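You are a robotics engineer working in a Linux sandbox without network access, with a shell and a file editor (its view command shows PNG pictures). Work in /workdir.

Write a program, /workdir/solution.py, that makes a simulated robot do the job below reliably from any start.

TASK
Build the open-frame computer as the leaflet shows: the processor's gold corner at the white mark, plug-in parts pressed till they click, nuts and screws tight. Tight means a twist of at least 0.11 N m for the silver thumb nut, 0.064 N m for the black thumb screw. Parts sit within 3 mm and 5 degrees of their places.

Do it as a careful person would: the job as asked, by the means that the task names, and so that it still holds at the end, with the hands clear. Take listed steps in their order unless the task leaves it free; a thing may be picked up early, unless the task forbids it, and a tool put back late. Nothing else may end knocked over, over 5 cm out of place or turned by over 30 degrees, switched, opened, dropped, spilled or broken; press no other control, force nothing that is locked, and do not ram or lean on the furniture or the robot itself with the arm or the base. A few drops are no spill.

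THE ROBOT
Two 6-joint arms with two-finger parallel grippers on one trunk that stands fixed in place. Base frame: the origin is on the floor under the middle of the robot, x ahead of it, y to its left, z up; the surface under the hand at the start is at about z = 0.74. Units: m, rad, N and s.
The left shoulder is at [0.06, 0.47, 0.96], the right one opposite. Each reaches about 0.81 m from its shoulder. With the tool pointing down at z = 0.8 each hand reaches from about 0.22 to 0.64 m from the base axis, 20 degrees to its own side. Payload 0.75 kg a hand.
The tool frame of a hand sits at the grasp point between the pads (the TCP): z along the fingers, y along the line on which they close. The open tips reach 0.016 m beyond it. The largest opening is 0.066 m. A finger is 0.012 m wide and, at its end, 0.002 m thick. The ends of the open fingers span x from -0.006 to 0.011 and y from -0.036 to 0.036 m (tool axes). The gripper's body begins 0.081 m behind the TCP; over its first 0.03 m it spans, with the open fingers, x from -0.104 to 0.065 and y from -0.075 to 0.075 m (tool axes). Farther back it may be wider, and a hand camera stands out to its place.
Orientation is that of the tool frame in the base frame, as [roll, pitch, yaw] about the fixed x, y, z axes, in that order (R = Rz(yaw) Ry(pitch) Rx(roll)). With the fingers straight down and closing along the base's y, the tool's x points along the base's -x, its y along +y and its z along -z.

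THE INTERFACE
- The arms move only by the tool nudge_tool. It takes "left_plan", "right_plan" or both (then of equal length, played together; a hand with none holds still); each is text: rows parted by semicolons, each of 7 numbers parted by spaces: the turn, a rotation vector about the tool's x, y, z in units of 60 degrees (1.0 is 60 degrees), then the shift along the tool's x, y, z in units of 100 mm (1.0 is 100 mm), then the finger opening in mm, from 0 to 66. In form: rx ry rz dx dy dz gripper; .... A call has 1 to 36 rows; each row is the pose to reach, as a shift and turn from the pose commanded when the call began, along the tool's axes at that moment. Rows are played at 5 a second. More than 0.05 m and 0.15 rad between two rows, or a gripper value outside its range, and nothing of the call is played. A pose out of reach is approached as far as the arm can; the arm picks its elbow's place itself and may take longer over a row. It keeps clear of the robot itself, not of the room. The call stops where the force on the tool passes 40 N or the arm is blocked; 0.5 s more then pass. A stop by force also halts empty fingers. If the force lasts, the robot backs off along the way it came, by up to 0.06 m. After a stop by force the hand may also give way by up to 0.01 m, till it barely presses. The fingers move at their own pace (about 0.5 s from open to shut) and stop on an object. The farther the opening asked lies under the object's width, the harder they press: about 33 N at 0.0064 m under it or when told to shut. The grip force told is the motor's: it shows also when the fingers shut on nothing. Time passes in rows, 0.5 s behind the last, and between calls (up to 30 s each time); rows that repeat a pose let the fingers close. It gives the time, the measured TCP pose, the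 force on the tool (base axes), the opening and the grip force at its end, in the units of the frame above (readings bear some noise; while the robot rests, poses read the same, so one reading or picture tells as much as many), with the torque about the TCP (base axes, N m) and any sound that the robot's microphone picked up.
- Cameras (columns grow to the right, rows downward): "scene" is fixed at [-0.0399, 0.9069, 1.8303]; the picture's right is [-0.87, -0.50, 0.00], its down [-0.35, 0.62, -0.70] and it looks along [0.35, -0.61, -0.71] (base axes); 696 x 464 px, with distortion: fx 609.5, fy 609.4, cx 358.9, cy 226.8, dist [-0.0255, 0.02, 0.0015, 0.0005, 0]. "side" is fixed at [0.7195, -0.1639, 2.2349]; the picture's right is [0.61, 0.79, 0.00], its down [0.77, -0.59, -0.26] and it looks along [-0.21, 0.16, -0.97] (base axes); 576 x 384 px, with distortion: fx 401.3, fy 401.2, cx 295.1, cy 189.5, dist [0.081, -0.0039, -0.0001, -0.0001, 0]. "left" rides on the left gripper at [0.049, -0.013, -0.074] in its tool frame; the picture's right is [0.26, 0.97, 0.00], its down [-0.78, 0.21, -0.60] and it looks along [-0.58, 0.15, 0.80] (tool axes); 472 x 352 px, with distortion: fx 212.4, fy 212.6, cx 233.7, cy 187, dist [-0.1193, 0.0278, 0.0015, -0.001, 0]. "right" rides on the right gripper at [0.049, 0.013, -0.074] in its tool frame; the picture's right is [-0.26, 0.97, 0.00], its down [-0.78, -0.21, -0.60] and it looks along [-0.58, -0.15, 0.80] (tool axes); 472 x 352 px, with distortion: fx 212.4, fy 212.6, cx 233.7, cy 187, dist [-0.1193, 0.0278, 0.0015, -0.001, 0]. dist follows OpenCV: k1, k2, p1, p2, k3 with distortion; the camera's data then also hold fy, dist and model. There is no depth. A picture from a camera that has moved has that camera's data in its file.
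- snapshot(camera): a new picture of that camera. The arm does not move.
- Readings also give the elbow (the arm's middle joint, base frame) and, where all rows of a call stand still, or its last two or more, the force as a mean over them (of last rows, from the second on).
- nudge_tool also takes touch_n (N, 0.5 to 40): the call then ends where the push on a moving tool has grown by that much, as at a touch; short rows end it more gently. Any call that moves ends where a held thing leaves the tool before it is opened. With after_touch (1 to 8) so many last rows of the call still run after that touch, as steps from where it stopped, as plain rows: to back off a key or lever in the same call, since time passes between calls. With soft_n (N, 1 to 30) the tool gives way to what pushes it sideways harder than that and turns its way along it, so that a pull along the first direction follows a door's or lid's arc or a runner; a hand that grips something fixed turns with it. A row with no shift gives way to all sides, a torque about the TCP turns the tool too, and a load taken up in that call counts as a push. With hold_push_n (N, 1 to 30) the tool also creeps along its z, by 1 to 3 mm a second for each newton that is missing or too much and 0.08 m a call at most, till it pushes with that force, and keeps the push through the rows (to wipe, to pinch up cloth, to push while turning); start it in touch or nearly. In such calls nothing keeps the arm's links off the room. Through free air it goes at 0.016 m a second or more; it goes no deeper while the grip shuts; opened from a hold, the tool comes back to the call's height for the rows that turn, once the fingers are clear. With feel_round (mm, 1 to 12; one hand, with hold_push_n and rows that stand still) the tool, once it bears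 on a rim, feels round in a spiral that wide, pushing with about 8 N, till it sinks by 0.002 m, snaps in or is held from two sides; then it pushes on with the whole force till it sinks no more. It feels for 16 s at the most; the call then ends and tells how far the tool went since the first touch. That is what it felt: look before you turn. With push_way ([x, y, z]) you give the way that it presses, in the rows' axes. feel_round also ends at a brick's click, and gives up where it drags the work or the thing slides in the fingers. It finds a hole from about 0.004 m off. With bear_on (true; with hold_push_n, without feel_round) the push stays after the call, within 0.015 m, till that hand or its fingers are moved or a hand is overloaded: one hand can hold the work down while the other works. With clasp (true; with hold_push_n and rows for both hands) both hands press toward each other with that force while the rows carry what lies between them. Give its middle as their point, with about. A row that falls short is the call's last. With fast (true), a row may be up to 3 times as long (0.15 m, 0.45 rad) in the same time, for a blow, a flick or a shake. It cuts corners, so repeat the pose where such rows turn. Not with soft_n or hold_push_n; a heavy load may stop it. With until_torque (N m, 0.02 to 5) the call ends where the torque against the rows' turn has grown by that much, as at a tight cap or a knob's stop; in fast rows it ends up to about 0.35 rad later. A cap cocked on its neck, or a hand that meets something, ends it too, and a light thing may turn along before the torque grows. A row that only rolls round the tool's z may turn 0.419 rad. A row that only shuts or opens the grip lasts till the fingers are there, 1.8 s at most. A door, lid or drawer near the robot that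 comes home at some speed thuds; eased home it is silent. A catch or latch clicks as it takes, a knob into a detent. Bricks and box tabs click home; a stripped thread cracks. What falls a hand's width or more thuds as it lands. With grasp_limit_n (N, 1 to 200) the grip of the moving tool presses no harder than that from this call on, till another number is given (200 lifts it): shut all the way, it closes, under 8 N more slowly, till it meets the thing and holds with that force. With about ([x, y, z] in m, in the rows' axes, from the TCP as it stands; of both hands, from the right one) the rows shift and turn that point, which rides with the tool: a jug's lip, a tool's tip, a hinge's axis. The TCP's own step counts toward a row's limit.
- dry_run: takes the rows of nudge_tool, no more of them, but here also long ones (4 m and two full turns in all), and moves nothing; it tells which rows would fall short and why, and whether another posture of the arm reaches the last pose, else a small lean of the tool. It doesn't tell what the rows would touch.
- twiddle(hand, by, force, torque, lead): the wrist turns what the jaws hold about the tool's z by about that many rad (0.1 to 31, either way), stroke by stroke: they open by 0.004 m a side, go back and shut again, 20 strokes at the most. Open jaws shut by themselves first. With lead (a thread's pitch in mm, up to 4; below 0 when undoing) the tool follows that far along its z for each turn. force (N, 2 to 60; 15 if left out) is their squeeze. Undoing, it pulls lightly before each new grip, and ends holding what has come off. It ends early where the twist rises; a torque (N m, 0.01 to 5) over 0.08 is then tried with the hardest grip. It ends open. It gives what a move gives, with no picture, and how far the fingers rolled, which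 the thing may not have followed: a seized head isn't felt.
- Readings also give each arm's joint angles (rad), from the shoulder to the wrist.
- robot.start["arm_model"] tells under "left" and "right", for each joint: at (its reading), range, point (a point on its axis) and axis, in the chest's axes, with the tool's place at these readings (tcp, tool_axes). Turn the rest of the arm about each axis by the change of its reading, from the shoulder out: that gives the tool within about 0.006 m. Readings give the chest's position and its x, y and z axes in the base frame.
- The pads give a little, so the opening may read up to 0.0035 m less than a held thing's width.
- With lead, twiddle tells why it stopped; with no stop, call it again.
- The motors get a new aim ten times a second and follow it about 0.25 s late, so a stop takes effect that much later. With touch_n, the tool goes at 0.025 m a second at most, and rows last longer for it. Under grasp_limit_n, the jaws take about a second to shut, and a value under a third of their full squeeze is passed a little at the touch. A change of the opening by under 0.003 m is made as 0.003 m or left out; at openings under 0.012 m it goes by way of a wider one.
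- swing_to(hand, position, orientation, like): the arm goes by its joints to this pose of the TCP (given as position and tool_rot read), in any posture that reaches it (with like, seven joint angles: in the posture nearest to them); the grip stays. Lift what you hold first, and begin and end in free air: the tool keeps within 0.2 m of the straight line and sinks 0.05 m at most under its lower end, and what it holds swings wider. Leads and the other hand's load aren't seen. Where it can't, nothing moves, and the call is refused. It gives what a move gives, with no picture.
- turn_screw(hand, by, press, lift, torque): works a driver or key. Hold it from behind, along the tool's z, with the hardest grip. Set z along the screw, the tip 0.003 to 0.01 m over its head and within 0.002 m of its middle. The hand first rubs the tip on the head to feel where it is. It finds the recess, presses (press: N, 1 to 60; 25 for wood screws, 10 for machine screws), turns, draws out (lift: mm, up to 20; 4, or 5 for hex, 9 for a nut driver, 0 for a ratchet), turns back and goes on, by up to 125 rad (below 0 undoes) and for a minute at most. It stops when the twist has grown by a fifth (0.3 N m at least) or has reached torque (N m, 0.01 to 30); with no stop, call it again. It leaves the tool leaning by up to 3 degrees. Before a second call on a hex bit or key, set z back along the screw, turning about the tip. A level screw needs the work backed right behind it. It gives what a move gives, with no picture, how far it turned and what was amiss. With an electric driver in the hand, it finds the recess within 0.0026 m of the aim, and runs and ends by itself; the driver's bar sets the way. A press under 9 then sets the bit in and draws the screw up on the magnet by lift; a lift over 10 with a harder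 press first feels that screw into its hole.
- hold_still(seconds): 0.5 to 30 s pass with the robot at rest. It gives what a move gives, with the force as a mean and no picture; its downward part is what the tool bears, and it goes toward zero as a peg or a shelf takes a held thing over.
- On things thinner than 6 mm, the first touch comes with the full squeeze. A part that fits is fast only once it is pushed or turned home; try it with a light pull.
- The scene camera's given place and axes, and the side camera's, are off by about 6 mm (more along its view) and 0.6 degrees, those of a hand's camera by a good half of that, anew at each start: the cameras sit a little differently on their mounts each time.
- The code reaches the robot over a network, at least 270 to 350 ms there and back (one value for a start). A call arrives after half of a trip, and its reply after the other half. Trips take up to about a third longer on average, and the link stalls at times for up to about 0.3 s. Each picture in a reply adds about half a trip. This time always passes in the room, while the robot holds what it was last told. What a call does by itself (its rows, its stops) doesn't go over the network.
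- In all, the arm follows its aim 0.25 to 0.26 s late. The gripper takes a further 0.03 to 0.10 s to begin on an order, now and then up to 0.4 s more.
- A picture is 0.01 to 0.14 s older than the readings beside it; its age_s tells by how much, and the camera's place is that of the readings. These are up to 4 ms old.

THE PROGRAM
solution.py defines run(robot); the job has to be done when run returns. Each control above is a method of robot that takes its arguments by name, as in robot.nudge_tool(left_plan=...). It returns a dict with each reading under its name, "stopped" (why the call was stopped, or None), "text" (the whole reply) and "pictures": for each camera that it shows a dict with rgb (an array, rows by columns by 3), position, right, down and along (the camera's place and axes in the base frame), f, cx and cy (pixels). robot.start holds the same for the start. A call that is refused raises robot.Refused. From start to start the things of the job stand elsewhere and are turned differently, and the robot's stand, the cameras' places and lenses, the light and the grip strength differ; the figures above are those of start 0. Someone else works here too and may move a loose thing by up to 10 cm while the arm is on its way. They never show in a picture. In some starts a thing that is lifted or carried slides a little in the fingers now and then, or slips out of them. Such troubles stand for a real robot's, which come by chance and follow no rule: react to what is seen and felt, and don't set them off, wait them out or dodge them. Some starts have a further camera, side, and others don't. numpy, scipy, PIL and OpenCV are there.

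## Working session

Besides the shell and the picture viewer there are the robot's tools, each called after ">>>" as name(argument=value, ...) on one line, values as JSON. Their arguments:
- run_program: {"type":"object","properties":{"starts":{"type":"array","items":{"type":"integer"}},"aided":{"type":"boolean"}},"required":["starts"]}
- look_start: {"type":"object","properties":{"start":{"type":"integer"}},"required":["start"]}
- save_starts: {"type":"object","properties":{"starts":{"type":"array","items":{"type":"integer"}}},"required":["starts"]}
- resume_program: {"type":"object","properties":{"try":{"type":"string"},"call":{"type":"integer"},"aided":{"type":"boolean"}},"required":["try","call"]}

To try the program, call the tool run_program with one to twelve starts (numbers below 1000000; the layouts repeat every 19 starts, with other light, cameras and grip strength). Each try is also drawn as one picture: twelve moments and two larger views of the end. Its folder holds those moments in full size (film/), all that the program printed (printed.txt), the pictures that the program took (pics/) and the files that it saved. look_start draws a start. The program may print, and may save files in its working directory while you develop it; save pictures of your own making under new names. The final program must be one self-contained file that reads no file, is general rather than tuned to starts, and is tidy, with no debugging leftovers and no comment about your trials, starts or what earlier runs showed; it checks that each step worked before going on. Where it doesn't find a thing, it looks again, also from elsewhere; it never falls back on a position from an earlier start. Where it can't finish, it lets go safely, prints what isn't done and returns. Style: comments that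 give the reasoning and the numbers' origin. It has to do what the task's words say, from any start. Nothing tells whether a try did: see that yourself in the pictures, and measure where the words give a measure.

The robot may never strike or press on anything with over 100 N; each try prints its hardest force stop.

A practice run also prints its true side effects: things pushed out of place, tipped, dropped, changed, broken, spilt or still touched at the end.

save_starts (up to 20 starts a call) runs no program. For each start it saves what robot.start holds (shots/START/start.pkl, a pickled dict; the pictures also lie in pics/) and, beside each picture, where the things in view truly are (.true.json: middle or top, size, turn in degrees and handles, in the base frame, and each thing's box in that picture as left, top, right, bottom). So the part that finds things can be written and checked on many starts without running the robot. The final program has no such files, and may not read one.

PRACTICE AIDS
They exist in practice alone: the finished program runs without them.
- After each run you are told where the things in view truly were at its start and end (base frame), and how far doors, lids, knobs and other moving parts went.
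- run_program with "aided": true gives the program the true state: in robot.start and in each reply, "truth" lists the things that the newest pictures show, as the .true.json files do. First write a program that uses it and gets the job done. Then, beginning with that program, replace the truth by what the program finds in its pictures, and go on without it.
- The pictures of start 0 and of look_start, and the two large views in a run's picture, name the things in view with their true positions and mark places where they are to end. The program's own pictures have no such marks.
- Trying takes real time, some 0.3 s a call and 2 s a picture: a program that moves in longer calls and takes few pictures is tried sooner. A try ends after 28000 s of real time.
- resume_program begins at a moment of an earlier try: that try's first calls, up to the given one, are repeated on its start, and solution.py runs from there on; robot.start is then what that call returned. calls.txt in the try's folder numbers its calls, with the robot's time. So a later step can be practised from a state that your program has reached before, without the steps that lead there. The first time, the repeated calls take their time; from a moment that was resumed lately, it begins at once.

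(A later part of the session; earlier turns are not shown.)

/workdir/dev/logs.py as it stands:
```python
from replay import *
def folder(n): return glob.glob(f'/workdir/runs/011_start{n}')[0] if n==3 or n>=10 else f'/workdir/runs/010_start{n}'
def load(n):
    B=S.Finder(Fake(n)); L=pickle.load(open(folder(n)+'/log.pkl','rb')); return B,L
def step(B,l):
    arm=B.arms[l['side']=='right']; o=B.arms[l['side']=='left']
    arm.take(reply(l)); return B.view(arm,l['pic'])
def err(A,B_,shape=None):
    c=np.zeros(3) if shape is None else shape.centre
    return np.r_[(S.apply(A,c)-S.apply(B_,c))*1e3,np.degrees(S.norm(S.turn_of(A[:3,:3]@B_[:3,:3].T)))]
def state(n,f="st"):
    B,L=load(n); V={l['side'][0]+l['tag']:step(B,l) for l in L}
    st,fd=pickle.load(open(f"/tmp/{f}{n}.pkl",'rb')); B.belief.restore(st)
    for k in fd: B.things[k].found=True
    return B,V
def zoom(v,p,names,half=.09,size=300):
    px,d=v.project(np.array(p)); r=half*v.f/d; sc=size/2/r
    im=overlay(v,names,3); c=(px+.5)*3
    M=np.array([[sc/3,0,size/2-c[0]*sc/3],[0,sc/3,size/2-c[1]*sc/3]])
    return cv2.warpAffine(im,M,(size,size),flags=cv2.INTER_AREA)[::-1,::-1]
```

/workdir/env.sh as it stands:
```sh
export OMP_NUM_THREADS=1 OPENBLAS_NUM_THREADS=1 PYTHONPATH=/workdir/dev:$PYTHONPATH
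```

```bash
cd /workdir; cat src/k_build.py; cat src/z_run.txt
```

```text
# ----------------------------------------------------------------------------------------------
# Building the computer.
# ----------------------------------------------------------------------------------------------

# A part's seat on its base, and two heights above the seat (mm): where the part meets the rim of
# its place, and where it has surely got in. twist is what a thread is tightened to (N m).
Step = collections.namedtuple('Step', 'name seat entry inside clicks twist base', defaults=(False, 0, 'frame'))
STEPS = [
    Step('processor', at(0, 0, 21.4), 2.6, 1.2),
    Step('socket frame', at(0, 0, 24.1), 13, 11),
    Step('nut 1', at(0, -44, 30.1), 6.6, 5.5, twist=0.115),
    Step('nut 2', at(0, 44, 30.1), 6.6, 5.5, twist=0.115),
    Step('heat shield', at(53, 0, 21.5), 3.2, 2.4, True),
    Step('memory 1', at(5, 92.2, 19.2), 5.6, 4.2, True),
    Step('memory 2', at(5, 118.2, 19.2), 5.6, 4.2, True),
    Step('cooler', at(0, 0, 26.4), 3.7, 2.8, True),
    Step('fan', at(-35, 0, 31), 32, 29, base='cooler'),
    Step('sound card', at(153, -39.8, 18.6), 7.2, 5.6, True),
    Step('graphics card', at(90, -8, 18.6), 7.2, 5.6, True),
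    Step('screw 1', at(98, -116.6, 114.6), 10, 8.8, twist=0.07),
    Step('screw 2', at(160.5, -116.6, 114.6), 10, 8.8, twist=0.07),
    Step('disk', at(115, 166.1, 9), 20.4, 18.6, True)]


def leaning_hands(point, leans):
    """Poses of the hand with its tips on a point, at every yaw and leaning every way by these angles; and the angles."""
    options = [(lean, way, yaw) for lean in leans for way in (range(0, 360, 30) if lean else [0]) for yaw in range(0, 360, 15)]
    lean, way, yaw = np.array(options, float).T
    return pose(rz(way) @ ry(180 + lean) @ rz(way - yaw), point) @ pose(p=-TIP), lean


class Builder(Handler):
    def seats(self, step):
        """The poses that count as seated, in the base's frame."""
        part = self.things[step.name].part
        return step.seat @ (pose(rz(np.arange(0, 360, 15))) if part.round else part.likes)

    def offset(self, step):
        """How far a part is from its seat: the shift (mm, along the base's axes) and the angle (degrees)."""
        thing = self.things[step.name]
        local = inv(self.things[step.base].T) @ thing.T
        d = min((change(seat, local) for seat in self.seats(step)), key=lambda d: norm(d[3:]))
        return d[:3] / MM, (angle_between(local[:3, 2], Z) if thing.part.round else norm(d[3:])) / DEG

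    def report(self, word, step):
        arm = self.things[step.name].arm
        local = inv(self.things[step.base].T) @ self.things[step.name].T
        d = min((change(seat, local) for seat in self.seats(step)), key=lambda d: norm(d[3:]))
        self.note(word, d[:3] / MM, d[3:] / DEG, *((arm.force, arm.width * 1e3) if arm else ()))

    def sits(self, step):
        """Whether a part is in its place, or as far in as it gets before it is pressed or turned."""
        shift, angle = self.offset(step)
        if step.name == 'fan':  # Between its guides it can only be at their foot, and it is hard to see against the fins.
            return norm(shift[:2]) < 6 and shift[2] < 10 and angle < 8
        height = step.inside + 1 if step.clicks or step.twist else min(step.inside + 0.5, 2.5)
        return norm(shift[:2]) < 3 and shift[2] < height and angle < (15 if step.twist else 6)

    def build_in(self, step, seated):
        """From here on a part moves with its base. A nut or screw stands on its thread, which is 4.4 mm long."""
        thing, base = self.things[step.name], self.things[step.base]
        local = inv(base.T) @ thing.T
        seat = min(self.seats(step), key=lambda seat: norm(change(seat, local)[3:]))
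        if seated:
            self.put_on(thing, base, seat, spread(0.7, 1))
        else:
            self.put_on(thing, base, moved(seat, Z * 4.4 * MM) if step.twist else local, spread(1, 1.5))

    def look_on(self, arms, step):
        things = [self.things[name] for name in (step.base, step.name) if name != 'frame']
        if things[-1].arm:
            self.loosen_grip(things[-1], 1.5)
        fits = [self.glance(arm, *things).fits[-1] for arm in arms]
        self.note('looked', [(fit.quality, fit.weight) for fit in fits])
        return max(fit.quality for fit in fits)

    def feel_in(self, step, wanted):
        """Sets a part lightly on the rim of its place, and moves it round in growing rings until it sinks in."""
        thing = self.things[step.name]
        self.push(thing.arm, wanted(step.entry), [0, 0, 0, 1, 2, 3], thing.T[:3, 3], 1.5)
        self.report('down', step)
        drift, n = np.zeros(3), np.arange(16)
        for k in range(4):
            shift, _ = self.offset(step)
            if k and shift[2] < step.inside + 1 and norm(shift[:2]) < 1.5:
                break
            drift -= 0.5 * self.things[step.base].T[:3, :2] @ shift[:2] * MM
            ring = (spin(2, n * 0.55 + k) @ X) * (1.2 + 0.6 * k) * MM * np.minimum(1, np.minimum(n + 1, 15 - n) / 2)[:, None]
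            self.push(thing.arm, moved(wanted(shift[2] - 0.5), drift + ring), [3] * len(n), thing.T[:3, 3], 1.5)
            self.report('ring', step)

    def press(self, arm, hand, point, most, since):
        """Presses harder step by step until a catch is heard to take, then eases off. The robot stops by itself at 40 N."""
        with contextlib.suppress(Stopped):
            for force in np.arange(6, 28, 3.5):
                self.push(arm, hand, force - np.array([2, 1, 0]), point)
                self.note('press', force, (arm.hand - hand)[:3, 3] / MM, arm.force)
                if self.link.clicked(since) or norm(arm.force) > most or (arm.hand - hand)[2, 3] < -5 * MM:
                    break
            self.push(arm, arm.hand, np.linspace(force, 1, 4)[1:], point)

    def press_home(self, step, wanted, since):
        """Presses a held part till it clicks. One that sticks on the bevel beside its slot is rocked across the slot.

        The rocking grows slowly, so that the part creeps into the slot before it can slide off the rim.
        """
        thing = self.things[step.name]
        arm, n = thing.arm, np.arange(25)
        # A torque of more than some 0.3 N m would prise the fingers apart.
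        across = unit(arm.hand[:3, 1] * [1, 1, 0]) * 0.3 / max((arm.tip - thing.T[:3, 3])[2], 27 * MM)
        for k, share in enumerate((0, 0.6, 0.85, 1, 1)):
            if share:
                sway = np.sin(n * np.pi / 4) * np.linspace(share - 0.3, share, len(n))
                with contextlib.suppress(Stopped):
                    self.push(arm, wanted(self.offset(step)[0][2] - 1), np.minimum(5 + 3 * n, 10), thing.T[:3, 3], aside=across * sway[:, None])
                self.report('rocked', step)
            shift = self.offset(step)[0]
            astray = norm(shift[:2]) > 3.5
            self.press(arm, wanted(shift[2] - 3), thing.T[:3, 3], 0 if astray else 20 + 1.5 * k, since)
            if astray or self.link.clicked(since):
                return

    def insert(self, step, seat):
        """Puts the held part into its place, presses it home if it has a catch, and lets go."""
        thing, base = self.things[step.name], self.things[step.base]
        arm, things, since = thing.arm, [base, thing][step.base == 'frame':], len(self.link.catches)
        # The fan's top ends level with the cooler's, which leaves no room for a finger. It slides down the rest of its guides by itself.
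        last = 16 if step.name == 'fan' else step.inside - 1 if step.twist else 0

        def wanted(height):
            # The fan slides down along the cooler's fins, so it comes toward them from the side.
            aside = -base.T[:3, 0] * max(height - step.entry - 4, 0) * 0.7 * (step.name == 'fan')
            return self.hand_for(arm, moved(base.T @ seat, (Z * height + aside) * MM))

        self.clear_for(arm, base.T[:3, 3], (base.T @ seat)[:3, 3])
        self.go(arm, arm.joints_for(wanted(step.entry + 27)))
        arms = self.watch(arm, thing, (step.entry + 27) * MM)
        self.look_on(arms, step)
        self.report('over', step)
        # A part that is in but has not clicked is left to the fingertips only after more tries; a memory module might fall over.
        patience = 5 if thing.kind == 'memory' else int(step.clicks)
        for attempt in range(patience + 3):
            # The memory's slots have posts at their ends that stand 10 mm above the rim.
            hover = step.entry + (13 if thing.kind == 'memory' else 7)
            self.settle(arm, lambda: wanted(hover), things, 1.0 * MM, 3.5 * MM, 4)
            self.look_on(arms[:1], step)
            self.report('hover', step)
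            if norm(self.offset(step)[0][:2]) > 1.8 or self.offset(step)[1] > 2:
                self.settle(arm, lambda: wanted(hover), things, 1.0 * MM, 3.5 * MM, 3)
            self.feel_in(step, wanted)
            self.look_on(arms, step)
            self.report('seen', step)
            shift, angle = self.offset(step)
            if shift[2] > step.entry + 1 + 2 * step.clicks or norm(shift[:2]) > 3 or angle > 7:
                continue
            heights = np.r_[np.arange(shift[2], last, -2), min(last, shift[2])]
            self.push(arm, np.array([wanted(height) for height in heights]), [3 * (last < 10)] * len(heights), thing.T[:3, 3], 1.5)
            self.report('slid', step)
            if step.clicks:
                self.press_home(step, wanted, since)
            if self.link.clicked(since):
                break
            self.look_on(arms, step)
            self.report('home?', step)
            shift = self.offset(step)[0]
            if shift[2] < max(last + 3, min(step.inside, 3)) and norm(shift[:2]) < 3 + last / 5 and attempt >= patience:
                self.push(arm, arm.hand, [2 * (last < 10), 1 * (last < 10)], thing.T[:3, 3])
                break
        else:
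            self.slide(arm, wanted(step.entry + 27))
            raise Trouble(f'the {thing.kind} does not go in')
        self.release(arm)
        self.belief.loosen(self.things['frame'].estimate, pushed(0.5))
        if not self.link.clicked(since):
            thing.estimate.value = moved(thing.T, -Z * (self.offset(step)[0][2] - 2) * MM * (step.name == 'fan'))
            self.belief.loosen(thing.estimate, spread(np.array([0.7, 0.7, 0.5 + last / 4]), 1))
            self.look_on(arms, step)
            self.report('let go', step)
            if not self.sits(step):
                raise Trouble(f'the {thing.kind} does not sit in its place')
        self.build_in(step, self.link.clicked(since) or not (step.clicks or step.twist))

    def press_top(self, step):
        """Presses a part home with the shut fingertips."""
        thing = self.things[step.name]
        hands, lean = leaning_hands(apply(thing.T, np.r_[thing.part.centre[:2], thing.part.shape.high[:, 2].max()]), (0, 10, 20, 30))
        # The tips are longest along the tool's x, so that goes across a narrow top.
        long_side = (self.things[step.base].T @ step.seat)[:3, np.argmax(np.ptp(thing.part.shape.outline, axis=0)[:2])]
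        arm, k = self.best_hand(hands, (lean / 20) ** 2 + 2 * np.abs(hands[:, :3, 0] @ long_side), 4 * MM, [thing])
        local = inv(thing.T) @ hands[k]
        self.clear_for(arm, thing.T[:3, 3])
        self.go(arm, arm.joints_for(moved(thing.T @ local, Z * 35 * MM)), 35 * MM)
        self.look_on([arm], step)
        self.report('to press', step)
        if not self.sits(step):
            self.put(thing, thing.T, spread(2, 2), thing.J)
            raise Trouble(f'the {thing.kind} does not sit in its place')
        arm.opening = 3 * MM
        self.settle(arm, lambda: moved(thing.T @ local, Z * 9 * MM), [], 1.2 * MM, 4 * MM)
        since = len(self.link.catches)
        self.push(arm, thing.T @ local, [0, 0, 1, 2, 3], arm.tip)
        self.press(arm, moved(thing.T @ local, Z * ((arm.hand - thing.T @ local)[2, 3] - 3 * MM)), arm.tip, 28, since)
        self.slide(arm, moved(arm.hand, Z * 35 * MM))
        self.belief.loosen(self.things['frame'].estimate, pushed(0.5))
        self.belief.loosen(thing.estimate, spread(np.array([0.5, 0.5, 2]), 1))

    def latch(self, step, since):
        """Presses a part till it clicks. If twice is not enough, it is taken out and put in anew."""
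        thing = self.things[step.name]
        for attempt in range(6):
            if self.link.clicked(since):
                return self.build_in(step, True)
            if attempt == 2:
                self.put(thing, thing.T, spread(1, 1), thing.J)
                self.bring(step, True)
            elif attempt < 5:
                self.press_top(step)
        raise Trouble(f'the {thing.kind} does not click')

    def tighten(self, step):
        """Turns a nut or screw down by strokes of nearly a full turn of the wrist; its thread takes some six turns.

        The pads roll off a head that stands still for 0.6 rad. So a long stroke ends at the first sign
        of a twist, and the full twist is then given by slow, short strokes, each from a fresh grip.
        """
        thing = self.things[step.name]
        width, tips = thing.part.grips[0].width, Z * (thing.part.shape.high[:, 2].max() - 8 * MM)
        wide, shut = width + 12 * MM, 0 if thing.kind == 'nut' else width - 8 * MM
        hands, lean = leaning_hands(apply(thing.T, tips), (0, 3, 6, 9, 12, 15, 18))
        arm, k = self.best_hand(hands, lean / 2, wide - 2 * MM, [thing])
        self.park(self.other(arm))
        self.approach(arm, thing, inv(thing.T) @ hands[k], wide)
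        self.note('twist', arm.side, arm.hand[:3, 2], (arm.tip - apply(thing.T, tips)) * 1e3, arm.q)

        def stroke(start, angle, pace, twist, press=False):
            """Whether the twist was reached."""
            arm.hover()
            arm.roll(start - arm.q[5], wide)
            self.note('off', (apply(thing.T, tips) - arm.tip) * 1e3)
            if norm(apply(thing.T, tips) - arm.tip) > 3 * MM:
                self.settle(arm, lambda: moved(arm.hand, apply(thing.T, tips) - arm.tip), [], 1.5 * MM, 2.2 * MM)
            self.fingers_to(arm, shut, 1)
            if not -2.6 * MM < arm.width - width < 3 * MM:
                self.put(thing, thing.T, spread(2, 5), thing.J)
                raise Trouble(f'the {thing.kind} is not on its thread')
            if press:
                self.push(arm, arm.hand, [2, 4], arm.tip)
            with contextlib.suppress(Stopped):
                arm.roll(angle, shut, pace, until_torque=twist)
            self.note('rolled', arm.q[5] - start, arm.width * 1e3, arm.reply[arm.side + '_grasp_force'], arm.reply[arm.side + '_wrist_torque'], arm.reply[arm.side + '_contact_force'])
            sunk = min((arm.q[5] - start) / (2 * np.pi) * 0.7 * MM, (thing.estimate.value - step.seat)[2, 3])
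            thing.estimate.value = moved(thing.estimate.value, -Z * sunk)
            return 'torque' in str(arm.reply['stopped'])

        low, high = arm.LOW[5] + 0.05, arm.HIGH[5] - 0.05
        for count in range(13):
            stroke(low, high - low, 0.2, 0.04, count in (0, 1, 8, 9))
            start = np.clip(arm.q[5], low, high - 0.9)
            if arm.reply['stopped'] and any(stroke(start, 0.5, 0.03, step.twist) for _ in range(3)):
                # A little more, for a margin: the pads slip before they can harm the thread.
                with contextlib.suppress(Stopped):
                    arm.roll(0.15, shut, 0.03)
                self.note('tight', arm.width * 1e3, arm.reply[arm.side + '_wrist_torque'])
                break
        else:
            self.put(thing, thing.T, spread(2, 5), thing.J)
            raise Trouble(f'the {thing.kind} does not get tight')
        arm.hover()
        self.release(arm)
        self.belief.loosen(self.things['frame'].estimate, pushed(1))
        self.build_in(step, True)

    def find_again(self, step):
        """A part that was lost sight of is mostly where it last was, or has dropped into its place."""
        thing = self.things[step.name]
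        if thing.centre[2] > TABLE:
            poses, seat = [thing.T], self.things[step.base].T @ step.seat
            if norm(thing.centre - apply(seat, thing.part.centre)) < 0.06:
                poses += [moved(seat, Z * height * MM) for height in (0, step.inside)]
            if thing.part.round and len(poses) == 1:
                return self.find(thing)
            thing.found, views = True, []
            for _ in range(2):
                views.append(self.look(thing.centre, min(0.115 + 1.5 * thing.part.shape.radius, 0.27), (60, 45, 75), earlier=views, skip=thing))
            thing.found = False
            evidence = self.evidence(views)
            guesses = [self.weigh(thing, evidence, T, spread(2 + 0.03 * thing.part.shape.radius / MM, 4), lying=T is poses[0]) for T in poses]
            self.note('again', *[f'{g.merit:.2f}/{g.colour:.2f}' for g in guesses])
            for guess in sorted(guesses, key=lambda guess: -guess.merit):
                if guess.colour > 0.3 and self.adopt(thing, guess, 0.4):
                    return
        self.find(thing)

    def bring(self, step, anew=False):
        """Takes a part to its place, by way of other grips if need be. With anew it is first taken out of that place."""
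        thing, base = self.things[step.name], self.things[step.base]
        lift = Z * step.inside * MM * bool(step.twist or step.name == 'fan')
        for _ in range(6):
            if not thing.found:
                self.find_again(step)
            if step.name == 'processor' and not thing.arm:
                self.find_gold(thing)
            if not (thing.arm or anew) and self.sits(step):
                return self.build_in(step, not (step.clicks or step.twist))
            leg = self.plan(thing, moved(base.T @ self.seats(step), lift))
            self.note('LEG', step.name, leg.arm.side, leg.cost, leg.last, (thing.T @ leg.grip.hand)[:3, 2], (leg.goal @ leg.grip.carried)[:3, 2],
                      leg.goal[:3, 3], leg.goal[2, :3], leg.grip.hand is leg.grip.carried)
            seat = inv(base.T) @ moved(leg.goal, -lift)
            if not thing.arm:
                self.pick(thing, leg)
                if norm(change(inv(leg.grip.carried), thing.estimate.value)[3:]) > 10 * DEG:
                    continue
            if leg.last:
                return self.insert(step, seat)
            self.set_down(thing, leg)
        raise Trouble(f'the {thing.kind} could not be turned the right way up')

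    def recover(self, thing):
        """After a mishap: takes the hands away from what they touch, and doubts what may have moved."""
        for arm in self.arms:
            with contextlib.suppress(Trouble):
                arm.hover()
            close = self.path_room(arm, arm.q[None])[0] < 12 * MM
            if arm.held and not arm.holds():
                self.detach(arm)
            with contextlib.suppress(Trouble):
                if close and not arm.held:
                    self.release(arm)
            with contextlib.suppress(Trouble):
                if close or arm.held:
                    self.rise(arm)
        if thing.arm:
            self.find_swing(thing, inv(thing.estimate.value), np.arange(-36, 37, 6), [thing.arm])
        frame = self.things['frame']
        if norm((thing.centre - frame.centre)[:2]) < 0.25:
            self.belief.loosen(frame.estimate, pushed(2))
            with contextlib.suppress(Trouble):
                self.look(frame.centre, 0.3, (70, 55))
        thing.found = bool(thing.arm or thing.base)

    def install(self, step):
        thing, since = self.things[step.name], len(self.link.catches)
        thing.found &= not thing.part.round  # So far a nut or screw is only known roughly.
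        for attempt in range(7):
            try:
                if not thing.base:
                    self.bring(step, step.clicks and attempt % 2 and not self.link.clicked(since))
                if step.name == 'processor':
                    self.find_gold(thing)
                    if not self.sits(step):
                        self.put(thing, thing.T, spread(1, 1), thing.J)
                        raise Trouble('its gold corner is not at the mark')
                if step.twist:
                    self.tighten(step)
                if step.clicks:
                    self.latch(step, since)
                return
            except Trouble as trouble:
                print(f'{step.name}: {trouble}; trying again')
                self.note('TROUBLE', step.name, trouble)
                self.recover(thing)
        raise Trouble(f'the {thing.kind} could not be fitted')

    def check_catches(self):
        """If a catch was heard to let go, all the plug-in parts are pressed again until it has taken."""
        steps = [step for step in STEPS if step.clicks]
        for step in steps[::-1]:
            if sum(self.link.catches) < len(steps):
                with contextlib.suppress(Trouble):
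                    self.press_top(step)
        if sum(self.link.catches) < len(steps):
            raise Trouble('a plug-in part has come loose again')

    def let_go(self, arm):
        """Puts what a hand holds back into its holder or on a free spot; failing that, on whatever is under it."""
        thing = arm.held
        try:
            goals = self.spots(thing)[:20] if thing.part.stands else self.in_holder(thing)[0][None]
            self.set_down(thing, self.plan(thing, goals))
        except Trouble:
            if arm.held:
                with contextlib.suppress(Trouble):
                    arm.play(arm.ik(moved(arm.command, -Z * np.arange(1, 36)[:, None] * 8 * MM)), touch_n=8)
                self.release(arm)

    def finish(self):
        for arm in self.arms:
            with contextlib.suppress(Trouble):
                if arm.held:
                    self.let_go(arm)
            with contextlib.suppress(Trouble):
                self.park(arm)


def run(robot):
    builder, left = Builder(robot), list(STEPS)
    try:
        builder.survey()
        while left:
            builder.install(left[0])
            left.pop(0)
        builder.check_catches()
        print('The computer is built.')
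    except Trouble as trouble:
        print(f'Not finished: {trouble}.' + (' Not fitted: ' + ', '.join(step.name for step in left) + '.') * bool(left))
    finally:
        builder.finish()
```

```bash
cd /workdir; . ./env.sh; ls -lt /tmp | head -20; cat dev/dry.py | head -80; cat dev/x7.py; ps aux | grep python | head
```

```text
total 334768
drwx------ 5 agent agent      4096 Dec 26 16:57 bash_jobs.1000
drwx--x--x 2 root  root       4096 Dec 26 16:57 bash_tool_2696a9f6-6304-43d9-bbb9-faa19db7ffbd
-rw-r--r-- 1 agent agent      1019 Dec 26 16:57 o0
-rw-r--r-- 1 agent agent      2364 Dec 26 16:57 o1
-rw-r--r-- 1 agent agent     46607 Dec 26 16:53 a.png
-rw-r--r-- 1 agent agent       798 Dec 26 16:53 q.py
-rw-r--r-- 1 agent agent      2091 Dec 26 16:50 d18
-rw-r--r-- 1 agent agent      1740 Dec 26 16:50 d17
-rw-r--r-- 1 agent agent      1862 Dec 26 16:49 d16
-rw-r--r-- 1 agent agent      1838 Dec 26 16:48 d14
-rw-r--r-- 1 agent agent      1643 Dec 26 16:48 d15
-rw-r--r-- 1 agent agent      2617 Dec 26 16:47 d13
-rw-r--r-- 1 agent agent      1744 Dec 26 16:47 d12
-rw-r--r-- 1 agent agent      2091 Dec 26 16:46 d11
-rw-r--r-- 1 agent agent      2105 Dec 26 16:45 d10
-rw-r--r-- 1 agent agent      2606 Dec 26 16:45 d9
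-rw-r--r-- 1 agent agent      1529 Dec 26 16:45 d8
-rw-r--r-- 1 agent agent      1950 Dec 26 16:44 d7
-rw-r--r-- 1 agent agent      1420 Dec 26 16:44 d6
"""dry.py layouts [steps]: the whole job on an ideal robot without pictures"""
from logs import *
import os, types, traceback
from mock import Mock
P=pickle.load(open('/workdir/dev/poses.pkl','rb'))
class Ideal(Mock):
    def __init__(s,n): super().__init__(n); s.o['stopped']=None; s.o['text']=''; s.B=None; s.bias={'left':np.zeros(6),'right':np.zeros(6)}
    def nudge_tool(s,**kw):
        o=dict(super().nudge_tool(**kw))
        for a in s.B.arms:
            q=a.ik(S.changed(s.cmd[a.side],s.bias[a.side])); T=a.fk(q+a.sag(q)); o[a.side+'_position']=T[:3,3]; o[a.side+'_tool_rot']=S.Rotation.from_matrix(T[:3,:3]).as_euler('xyz')
            o[a.side+'_width']=max(o[a.side+'_width'], s.B.holding.get(a.side,0)); o[a.side+'_contact_force']=o[a.side+'_wrist_torque']=np.zeros(3)
        if getattr(s,'tw',0):
            for a in s.B.arms:
                if a.side+'_plan' in kw: o[a.side+'_width']=max(s.tw,o[a.side+'_width'])
            if 'until_torque' in kw:
                s.n+=1
                if s.n>6:
                    o['stopped']='torque'
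                    for a in s.B.arms:
                        if a.side+'_plan' in kw:
                            aim=S.changed(s.cmd[a.side],s.bias[a.side]); s.cmd[a.side]=S.pose(S.Rotation.from_euler('xyz',o[a.side+'_tool_rot']).as_matrix(),o[a.side+'_position']); s.bias[a.side]=S.change(s.cmd[a.side],aim)
        return o
    def twiddle(s,**kw):
        o=s.nudge_tool(); o['text']='twist'; return o
class Dry(S.Builder):
    verbose=False
    def __init__(s,n):
        r=Ideal(n); super().__init__(r); r.B=s; s.holding={}; s.floor=S.TABLE; s.clutter=np.zeros(S.MAP.SHAPE,np.float32); s.r=r
        for a in s.arms: r.cmd[a.side]=a.command
        T=truth(n)
        for k,t in s.things.items():
            p=P[n].get(k,T.get(k))
            if p is not None and t.kind=='screw' and os.environ.get('FLIP') and abs(p[2,2])<.5: p=S.turned(p,S.Z*np.pi,S.apply(p,t.part.shape.centre))
            if p is not None: s.put(t,p,S.spread(1,1))
    def note(s,*w):
        if s.verbose or w[0] in('LEG','TROUBLE','twist'): print('  ',round(s.r.o['t']),*[np.round(x,2) if isinstance(x,(float,np.ndarray)) else x for x in w])
    def glance(s,arm,*things):
        s.r.pics+=1; return types.SimpleNamespace(fits=[types.SimpleNamespace(quality=.5,weight=50) for t in things],T=arm.hand@arm.mount.value)
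    def confirm(s,*a): pass
    def find_gold(s,*a): pass
    def fix(s,a): a.hover=lambda: a.play([a.ik(a.command)-(a.sag(a.q) if a.reply['stopped'] else 0)])
    def push(s,arm,hand,forces,point,wobble=1.2,aside=0): super().push(arm,hand,np.zeros(len(forces)),point,wobble)
    def pick(s,thing,leg): s.w=leg.grip.width; super().pick(thing,leg)
    def fingers_to(s,arm,opening,rows=2):
        s.holding[arm.side]=s.w-.001 if rows==4 else 0; super().fingers_to(arm,opening,rows)
    def find_swing(s,thing,grip,angles,arms): thing.estimate.value=S.inv(grip)
    def inspect(s,thing,place): thing.found=True; return True
    def find_again(s,step): s.things[step.name].found=True
    def tighten(s,step): s.r.tw=s.things[step.name].part.grips[0].width-.001; s.r.n=0; super().tighten(step); s.r.tw=0
    def feel_in(s,step,wanted): s.slide(s.things[step.name].arm,wanted(step.inside-1))
    def press(s,arm,hand,point,most,clicks): s.link.catches.append(1)
if __name__=='__main__':
    for n in map(int,sys.argv[1].split(',')):
        B=Dry(n); print('== layout',n); B.verbose=len(sys.argv)>3
        for st in S.STEPS:
            if len(sys.argv)>2 and sys.argv[2]!='all' and not any(k in st.name for k in sys.argv[2].split(',')):
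                B.put_on(B.things[st.name],B.things[st.base],st.seat,S.spread(1,1)); continue
            t=time.time()
            try: B.install(st)
            except S.Trouble as e:
                print('  TROUBLE',st.name,e)
                for a in B.arms:
                    if a.held: B.detach(a); B.holding[a.side]=0
                B.put_on(B.things[st.name],B.things[st.base],st.seat,S.spread(1,1))
            print('  cpu %.1f'%(time.time()-t),st.name)
        print('sim',round(B.r.o['t']),'calls',B.r.calls,'pics',B.r.pics)
class X7(Builder):
    def report(B, word, step):
        super().report(word, step)
        if word in ('let go', 'DONE'): tell(B, step.name.rstrip(' 12').replace('heat ', ''))
SKIP = json.load(open('/workdir/dev/skip.json'))
def run(robot):
    B = make(X7, robot); t0 = time.time(); failed = []
    try:
        if not B.label: B.survey(); B.mark('surveyed')
    except Exception as e:
        B.note('FAILED survey', traceback.format_exc()[-700:]); return
    B.note('not found', [k for k, t in B.things.items() if not t.found])
    names = [s.name for s in STEPS]
    for step in STEPS[names.index(B.label) + 1 if B.label in names else 0:]:
        if str(START) in SKIP and not any(w in step.name for w in SKIP[str(START)].split()): continue
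        if step.base in failed: continue
        B.note('STEP', step.name); t1 = B.tap.t; B.tap.cap = t1 + SKIP.get('cap', 700)
        try: B.install(step)
        except Exception as e:
            B.note('FAILED', step.name, repr(e)[:150] if isinstance(e, Trouble) else traceback.format_exc()[-900:]); failed.append(step.name)
            try:
                if not isinstance(e, Trouble): B.recover(B.things[step.name])
                B.finish()
            except Exception as e: B.note('FAILED finish', traceback.format_exc()[-900:]); break
            if len(failed) > 2: break
        B.tap.cap = 1e9; B.mark(step.name); B.note('TOOK', step.name, B.tap.t - t1, 'real', time.time() - t0)
    B.note('END', failed, B.link.catches); B.finish(); print('failed:', failed)
agent    11665  0.0  0.0   7696  3240 ?        S    16:57   0:00 timeout 150 python3 -u dev/dry.py 2 fan
agent    11681  0.0  0.0   4320  2652 ?        S    16:57   0:00 grep python
```

```bash
cd /workdir; cat src/j_hand.py
```

```text
# ----------------------------------------------------------------------------------------------
# Choosing grips. A part that lies the wrong way up or too far off is set down once or twice on
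# its way, and taken anew.
# ----------------------------------------------------------------------------------------------

Leg = collections.namedtuple('Leg', 'cost arm grip opening goal last')
BACK = 45 * MM  # a hand comes and leaves along its fingers by this much


def backed(hand, distance):
    return hand @ pose(p=-Z * distance)


class Planner(Surveyor):
    SET_DOWN = 3.0  # the price of one more grip; leaning the hand by 40 degrees costs 1

    @staticmethod
    def reach_costs(arm, hands):
        """A price for each pose of the hand, by reach alone. A level hand is clumsier than one that points down."""
        costs = np.full(hands.shape[:-2], np.inf)
        lowest = (hands[..., 2, :3] @ np.vstack([BODY.outline, TIP]).T).min(-1) + hands[..., 2, 3]
        able = (lowest > TABLE - MM) & (np.linalg.norm(apply(hands, -Z * arm.HAND) - arm.shoulder, axis=-1) < 0.62)
        hands = hands[able]
        costs[able] = (sum(effort(arm.joints_for(h)) for h in (hands, backed(hands, BACK), moved(hands, Z * BACK))) / 3
                       + 2 * np.maximum(hands[:, 2, 2] + 0.5, 0))
        return costs

    def grip_room(self, arm, hand, width, obstacles, margins):
        """The widest of some openings that fits at a grip, and the room that it leaves."""
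        q = arm.joints_for(np.array([backed(hand, d) for d in (0, 8 * MM, 20 * MM, BACK)]))
        rooms = [(self.hand_room(arm, q, opening, obstacles).min(), opening)
                 for opening in np.minimum(width + 2 * MM * np.array(margins), arm.OPEN)]
        return max(rooms, key=lambda r: min(r[0], 3 * MM) + 0.1 * r[1])

    def spots(self, thing, count=500):
        """Random poses in which a part can stand on a bare, flat piece of the table or of a tray."""
        part, heights = thing.part, self.heights(thing)
        window = np.ones((7, 7), np.uint8)
        high = cv2.dilate(np.maximum(heights, self.clutter), window)
        low = cv2.erode(heights, window)
        turns = np.array([aligning(up, Z) for up in part.stands])
        R = rz(RANDOM.uniform(0, 360, 12 * count)) @ turns[RANDOM.integers(len(turns), size=12 * count)]
        xy = RANDOM.uniform((0.24, -0.56), (0.68, 0.56), (len(R), 2))
        poses = resting(part.shape, R, xy, 0)
        under = MAP.cells(apply(poses, part.cloud[::max(1, len(part.cloud) // 120)]))
        top, bottom = high[under].max(1), low[under].min(1)
        flat = (top - bottom < 1.5 * MM) & (top < 8 * MM)
        if self.things['leaflet'].found:  # A sheet of paper falls over at a touch.
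            x, y, _ = apply(inv(self.things['leaflet'].T), poses[:, :3, 3]).T
            flat &= (x < -0.1) | (np.abs(y) > 0.32)
        return moved(poses[flat], top[flat, None] * Z)[:count]

    def chain(self, thing, goals, spots):
        """The first leg of the cheapest way to one of the goals, if need be by way of some of the spots."""
        part, poses = thing.part, np.concatenate([thing.T[None], spots, goals])
        ways = [(arm, grip) for arm in self.arms for grip in part.grips]
        if thing.arm:
            ways.append((thing.arm, Grip(*[inv(thing.estimate.value)] * 2, thing.arm.width, 0)))
        take, give = (np.hstack([self.reach_costs(arm, poses[:, None] @ np.array([grip[side] for _, grip in group]))
                                 for arm, group in itertools.groupby(ways, lambda way: way[0])]) for side in (0, 1))
        take += [grip.price for _, grip in ways]
        for tried in thing.tried:  # It is still there, so that grip has failed, and those like it may too.
            off = inv(tried) @ thing.T @ np.array([grip.hand for _, grip in ways])
            take[0] += 3 * np.exp(-(off[:, :3, 3] ** 2).sum(1) / (10 * MM) ** 2 - (2 - np.abs(off[:, 1, 1]) - off[:, 2, 2]) / 0.04)
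        give[0] = np.inf
        give[1:1 + len(spots)] += self.SET_DOWN + np.linalg.norm(spots[:, :3, 3] - poses[0, :3, 3], axis=1)[:, None]
        openings, tested = {}, set()
        if thing.arm:
            take[0], take[1:, -1], take[0, -1] = np.inf, np.inf, 0
            tested.add((0, 0, len(ways) - 1))
        obstacles = self.obstacles(thing.arm or self.arms[0], [thing], other=False)

        # Room is costly to test, so it is only tested along the chain that looks best, until one has passed.
        for _ in range(1500):
            left = np.where(np.arange(len(poses)) > len(spots), 0, np.inf)
            for _ in range(3 if len(spots) else 0):
                left = np.minimum(left, (take + (give + left[:, None]).min(0)).min(1))
            onward = (give + left[:, None]).min(0)
            cost, stops, p = (take[0] + onward).min(), [], 0
            if cost == np.inf:
                break
            while p <= len(spots):
                k = np.argmin(take[p] + onward)
                stops += [(0, p, k), (1, p := np.argmin(give[:, k] + left), k)]
            if tested.issuperset(stops):
                _, p, k = stops[1]
                return Leg(cost, *ways[k], openings.get((0, k)), poses[p], p > len(spots))
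            for giving, p, k in (stop for stop in stops if stop not in tested):
                arm, grip = ways[k]
                hand = poses[p] @ grip[giving]
                if giving:
                    room = min(self.grip_room(arm, hand, grip.width, obstacles, [margin])[0] for margin in (0, 4))
                else:
                    room, openings[p, k] = self.grip_room(arm, hand, grip.width, obstacles + [(part.shape, poses[p])], (10, 7, 5, 3))
                # If nothing else will do, a finger may brush along a wall: the soft joints give way by that much.
                (take, give)[giving][p, k] += 3 * np.exp(-room / (1.7 * MM)) + 4 * (room < -MM) if room > -2.6 * MM else np.inf
                tested.add((giving, p, k))
                if room < 0:
                    break
        return Leg(np.inf, *[None] * 5)

    def plan(self, thing, goals):
        if thing.part.round and not thing.arm:  # Its grips are given for a pose in which its own y is level.
            x, y, z = thing.T[:3, 2]
            thing.estimate.value = pose(spin(2, np.arctan2(y, x)) @ spin(1, np.arccos(np.clip(z, -1, 1))), thing.T[:3, 3])
        leg = self.chain(thing, goals, goals[:0])
        for _ in range(3):
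            if leg.cost > self.SET_DOWN + 2 and thing.part.stands:
                leg = min(leg, self.chain(thing, goals, self.spots(thing)), key=lambda leg: leg.cost)
            if leg.arm:
                return leg
        raise Trouble(f'no way to take the {thing.kind} to its place')

    def best_hand(self, hands, prices, width, skip=()):
        """The arm that is best placed for one of these poses of the hand, and which one."""
        obstacles = self.obstacles(self.arms[0], skip, other=False)
        costs = np.array([self.reach_costs(arm, hands) + prices + 0.05 * travel(arm.q, arm.joints_for(hands)) for arm in self.arms])
        for a, k in zip(*np.unravel_index(np.argsort(costs, axis=None)[:np.isfinite(costs).sum()], costs.shape)):
            if self.grip_room(self.arms[a], hands[k], width, obstacles, [0])[0] > 0:
                return self.arms[a], k
        raise Trouble('no hand can reach there')


# ----------------------------------------------------------------------------------------------
# Taking a part, and setting it down.
# ----------------------------------------------------------------------------------------------

class Handler(Planner):
    def settle(self, arm, wanted, things, sideways, upward, tries=5):
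        """Brings the hand to the pose wanted(), which gets better known with each look at these things.

        Each wobble leaves the joints a little elsewhere, by some 0.5 mm sideways and 2 mm in height.
        """
        seen, slack = None, 3.5
        for attempt in range(tries):
            self.slide(arm, wanted(), 7 * MM, wobble=1.6)
            off = change(arm.hand, wanted())
            # After a wobble in free air the upward force reads under 5 N.
            if norm(off[:3]) > 14 * MM or arm.force[2] > 9:
                self.note('blocked', off[:3] / MM, arm.force)
                arm.hover()
                slack = 2
                break
            arm.resync(0.8 / (attempt + 1))
            if seen is None or norm(arm.hand[:3, 3] - seen) > 4 * MM:
                view, seen = self.glance(arm, *things), arm.hand[:3, 3]
                self.note('fits', [(fit.quality, fit.weight) for fit in view.fits])
            off = change(arm.hand, wanted())
            self.note('settle', off[:3] / MM, off[3:] / DEG)
            if max((norm(off[:2]) + 0.02 * norm(off[3:])) / sideways, abs(off[2]) / upward) < 1 + 0.15 * attempt:
                return
        if norm(off[:2]) > slack * max(1.5 * MM, sideways) or abs(off[2]) > slack * max(2 * MM, upward):
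            raise Trouble('something is in the way of the hand')

    def push(self, arm, hand, forces, point, wobble=1.2, aside=0):
        """Aims at a pose and leans beyond it, so that the soft joints give these forces (one a row) down and aside through a point."""
        forces = aside - Z * np.array(forces, float)[:, None]
        q = np.broadcast_to(arm.joints_for(hand), (len(forces), 6))
        wrenches = np.c_[forces, np.cross(point - arm.hand[:3, 3], forces)]
        rows = q - arm.sag(q[-1]) + wrenches @ arm.jacobian(q[-1]) * arm.GIVE
        arm.play(arm.wobbling(rows, wobble, 4))

    def fingers_to(self, arm, opening, rows=2):
        arm.play([arm.ik(arm.command)] * rows, opening)

    def approach(self, arm, thing, grip, opening):
        """Puts the open fingers round a thing, guided by the hand's own camera."""
        self.clear_for(arm, thing.T[:3, 3])
        self.go(arm, arm.joints_for(backed(thing.T @ grip, BACK)), arm.OPEN)
        view, loose = self.glance(arm), [thing] * (not thing.base)
        if loose:
            self.confirm(thing, view)
        arm.opening = opening
        thing.tried.append(thing.T @ grip)
        depth = TIP[2] - apply(inv(grip), thing.part.cloud)[:, 2].clip(-0.01).min()
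        self.settle(arm, lambda: backed(thing.T @ grip, depth + 5 * MM), loose, 2.5 * MM, 5 * MM, 2)
        self.settle(arm, lambda: thing.T @ grip, loose, 1.2 * MM, max(0.8 * MM, depth / 6), 7)

    def pick(self, thing, leg):
        arm, grip = leg.arm, leg.grip
        self.approach(arm, thing, grip.hand, leg.opening)
        if thing.kind == 'processor':
            self.feel_for_lid(arm, grip.width, leg.opening)
        self.fingers_to(arm, max(grip.width - 12 * MM, 0), 4)
        self.note('shut', arm.width * 1e3, grip.width * 1e3)
        self.check_grip(arm, grip.width)
        arm.grasp, arm.slips = arm.width, self.link.slips
        self.attach(thing, arm, grip.hand)
        if grip.carried is grip.hand:
            self.slide(arm, moved(arm.hand, Z * self.lift(thing)), 10 * MM)
            self.loosen_grip(thing)
            self.glance(arm, thing)
        else:
            self.hoist(thing, grip)
        self.note('lifted', arm.width * 1e3, change(inv(grip.carried), thing.estimate.value) / np.repeat([MM, DEG], 3))

    def feel_for_lid(self, arm, width, wide):
        """The processor's thin board slips out of the pads, and its lid is only 3 mm high.

        The opening tells which of the two the fingers have met. Once they are at the lid, their tips are stood on the board.
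        """
        for _ in range(5):
            self.fingers_to(arm, width - 12 * MM, 4)
            self.note('lid?', arm.width * 1e3, arm.tip * 1e3)
            if -5 * MM < arm.width - width < 0:
                self.fingers_to(arm, width + 3 * MM)
                return self.push(arm, arm.hand, [1, 2], arm.tip, 1.0)
            hand = moved(arm.hand, Z * (1.6 if arm.width > width else -2.4) * MM)
            self.fingers_to(arm, wide)
            self.settle(arm, lambda: hand, [], 1.5 * MM, 0.6 * MM, 4)

    @staticmethod
    def check_grip(arm, width):
        """The pads give, so the opening reads 1 to 3.5 mm less than what they hold."""
        if not -min(5.5 * MM, 2.3 * MM + width / 6) < arm.width - width < 3.5 * MM:
            raise Trouble('the fingers do not hold the part')

    def lift(self, thing):
        """How far a thing has to rise to be free of what is round it."""
        heights = np.arange(20, 65, 5) * MM
        points = apply(moved(thing.T, heights[:, None] * Z), thing.part.cloud)
        rooms = self.room(points, 0, self.obstacles(thing.arm, other=False))
        return heights[np.argmax(np.minimum(rooms, 12 * MM))]

    def hoist(self, thing, grip):
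        """Draws one end of a part straight up till it dangles, with the fingers pointing down as far as they can."""
        arm = thing.arm
        length = np.ptp(thing.part.shape.outline @ grip.carried[:3, 2])
        self.slide(arm, moved(arm.hand, Z * 25 * MM), 10 * MM)
        tip, upright = np.r_[arm.tip[:2], TABLE + length + 45 * MM], turn_of(aligning(arm.hand[:3, 2], -Z))
        share, shift = (a.ravel() for a in np.meshgrid(np.linspace(0, 1, 9), np.arange(0, 0.25, 0.01)))
        inward = unit((arm.shoulder - tip) * [1, 1, 0]) * shift[:, None]
        q = arm.joints_for(pose(turn(share[:, None] * upright) @ arm.hand[:3, :3], tip + inward) @ pose(p=-TIP))
        path = self.through([arm.q, q[np.argmin(effort(q) - 3 * share + shift / 0.08 + 0.3 * travel(arm.q, q))]])
        self.follow(arm, path, 14 * MM)
        self.find_swing(thing, grip.carried, np.arange(-90, 91, 12), [arm])

    def find_swing(self, thing, grip, angles, arms):
        """Finds how far a thing has swung about the line between the pads, as seen by the cameras of these arms."""
        arm = thing.arm
        views = [self.glance(each) for each in arms]
        self.detach(arm)
        thing.found = False
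        evidence = self.evidence(views)
        poses = np.array([turned(arm.hand @ inv(grip), arm.hand[:3, 1] * angle * DEG, apply(arm.hand, TIP * 0.7)) for angle in angles])
        scores = sum(e.score(thing.part.shape, poses)[0] * norm(e.T[:3, 3] - thing.centre) ** 2 for e in evidence)
        guesses = []
        for T in poses[np.argsort(-scores)[:6]]:
            about = lever(T[:3, 3] - arm.tip) @ both(arm.hand[:3, :3])
            guesses.append(self.weigh(thing, evidence, T, about @ spread(np.array([3, 1, 3]), np.array([2, 8, 2])) @ about.T,
                                      lever(T[:3, 3] - arm.hand[:3, 3]) @ arm.errors(arm.q), lying=False))
        self.note('swing', *[f'{g.merit:.2f}@{change(arm.hand @ inv(grip), g.T)[3:] @ arm.hand[:3, 1] / DEG:.0f}' for g in guesses])
        self.adopt(thing, max(guesses, key=lambda guess: guess.merit), -np.inf)
        self.attach(thing, arm, grip)

    def watch(self, arm, thing, down):
        """Sends the other hand to look on from the side: a hand's own camera hardly sees a flat part swing between the pads."""
        other, points = self.other(arm), apply(thing.T, thing.part.cloud[::5])
        points = points[points[:, 2] < np.median(points[:, 2])]

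        def price(cameras):
            return 2 * (1 - np.abs(cameras[:, :3, 2] @ arm.hand[:3, 1]))

        for distance in np.array([0, 0.05, 0.12, 0.22, 0.35]) + 0.15 + thing.part.shape.radius:
            with contextlib.suppress(Trouble):
                elevations = (40, 30, 50) if distance < 0.33 else (30, 20, 40)
                self.go(other, self.viewpoint(other, points.mean(0) - Z * down / 2, distance, elevations, points, price, thing,
                                              [(BODY, moved(arm.hand, -Z * down))]), other.OPEN)
                return [other, arm]
        return [arm]

    def attach(self, thing, arm, grip):
        """From here on the thing rides with the hand. Shutting has turned its faces to the pads and centred it."""
        hand, T = arm.hand, thing.T
        J = both(hand[:3, :3].T) @ (thing.J - lever(T[:3, 3] - hand[:3, 3]) @ arm.errors(arm.q))
        local = inv(hand) @ T
        face = (local @ grip)[:3, 1]
        local = turned(local, turn_of(aligning(face, Y)), np.zeros(3))
        local = moved(local, -Y * (local @ grip)[1, 3])
        about = lever(local[:3, 3])
        keep = about @ np.diag([1, 0, 1, 0, 1, 0]) @ np.linalg.inv(about)
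        self.belief.redefine(thing.estimate, local, keep @ J, about @ spread(np.array([1, 0.8, 1]), np.array([1.2, 3, 1.2])) @ about.T)
        thing.base, thing.arm, arm.held = None, arm, thing

    def loosen_grip(self, thing, size=1.0):
        """A thing may have slid between the pads, or swung about them."""
        about = lever(thing.estimate.value[:3, 3] - TIP / 2)
        self.belief.loosen(thing.estimate, about @ spread(np.array([1, 0.1, 1]) * size, np.array([0.2, 3, 0.2]) * size) @ about.T)

    def detach(self, arm):
        thing = arm.held
        self.put(thing, thing.T, spread(1.5, 2), thing.J)
        thing.arm = arm.held = None

    def hand_for(self, arm, T):
        """The hand's pose that puts what it holds at T."""
        return T @ inv(arm.held.estimate.value)

    def release(self, arm):
        """Opens by 4 mm a side, if the fingers are on something, and backs off."""
        if arm.held or arm.opening < arm.width - MM:
            self.fingers_to(arm, min(arm.width + 9 * MM, arm.OPEN))
        if arm.held:
            self.detach(arm)
        if arm.leeway(arm.joints_for(backed(arm.hand, BACK))) > -0.1:
            self.slide(arm, backed(arm.hand, BACK))
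        else:
            self.rise(arm)

    def set_down(self, thing, leg):
        """Stands the held part on a spot. One that is held off its centre of mass swings, so the other hand looks on."""
        arm, up = thing.arm, leg.goal[2, :3]
        self.clear_for(arm, leg.goal[:3, 3])
        self.go(arm, arm.joints_for(self.hand_for(arm, moved(leg.goal, Z * 30 * MM))))
        heavy = thing.part.mass > 0.05
        arms = self.watch(arm, thing, 30 * MM) if heavy else [arm]

        def look():
            if heavy:
                self.find_swing(thing, inv(thing.estimate.value), np.arange(-36, 37, 6), arms)
            else:
                self.loosen_grip(thing, 2)
                self.glance(arm, thing)
            self.note('tilt', angle_between(thing.T[:3, :3] @ up, Z) / DEG, (thing.T - leg.goal)[:3, 3] * 1e3)
            return angle_between(thing.T[:3, :3] @ up, Z)

        look()
        for _ in range(3):
            self.settle(arm, lambda: self.hand_for(arm, moved(leg.goal, Z * 9 * MM)), [], 4 * MM, 5 * MM, 3)
            if look() < 4 * DEG or not heavy:
                break
        self.push(arm, self.hand_for(arm, leg.goal), [0, 0, 1, 2, 3], thing.centre)
        for _ in range(3):
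            if not heavy or look() < 3.5 * DEG:
                break
            # Standing on one edge, it is turned upright about its foot.
            foot = np.r_[(thing.centre - thing.T[:3, :3] @ up * (thing.centre[2] - TABLE))[:2], TABLE]
            upright = turned(arm.hand, turn_of(aligning(thing.T[:3, :3] @ up, Z)), foot)
            self.push(arm, changed(arm.hand, np.linspace(0, 1, 6)[:, None] * change(arm.hand, upright)), [3] * 6, thing.centre)
        self.push(arm, arm.hand, [1.5], thing.centre)
        self.release(arm)
        self.belief.loosen(thing.estimate, spread(3, 4))
        if thing.part.round:
            self.inspect(thing, thing.centre)
        else:
            with contextlib.suppress(Trouble):
                self.confirm(thing, self.glance(arm))
```

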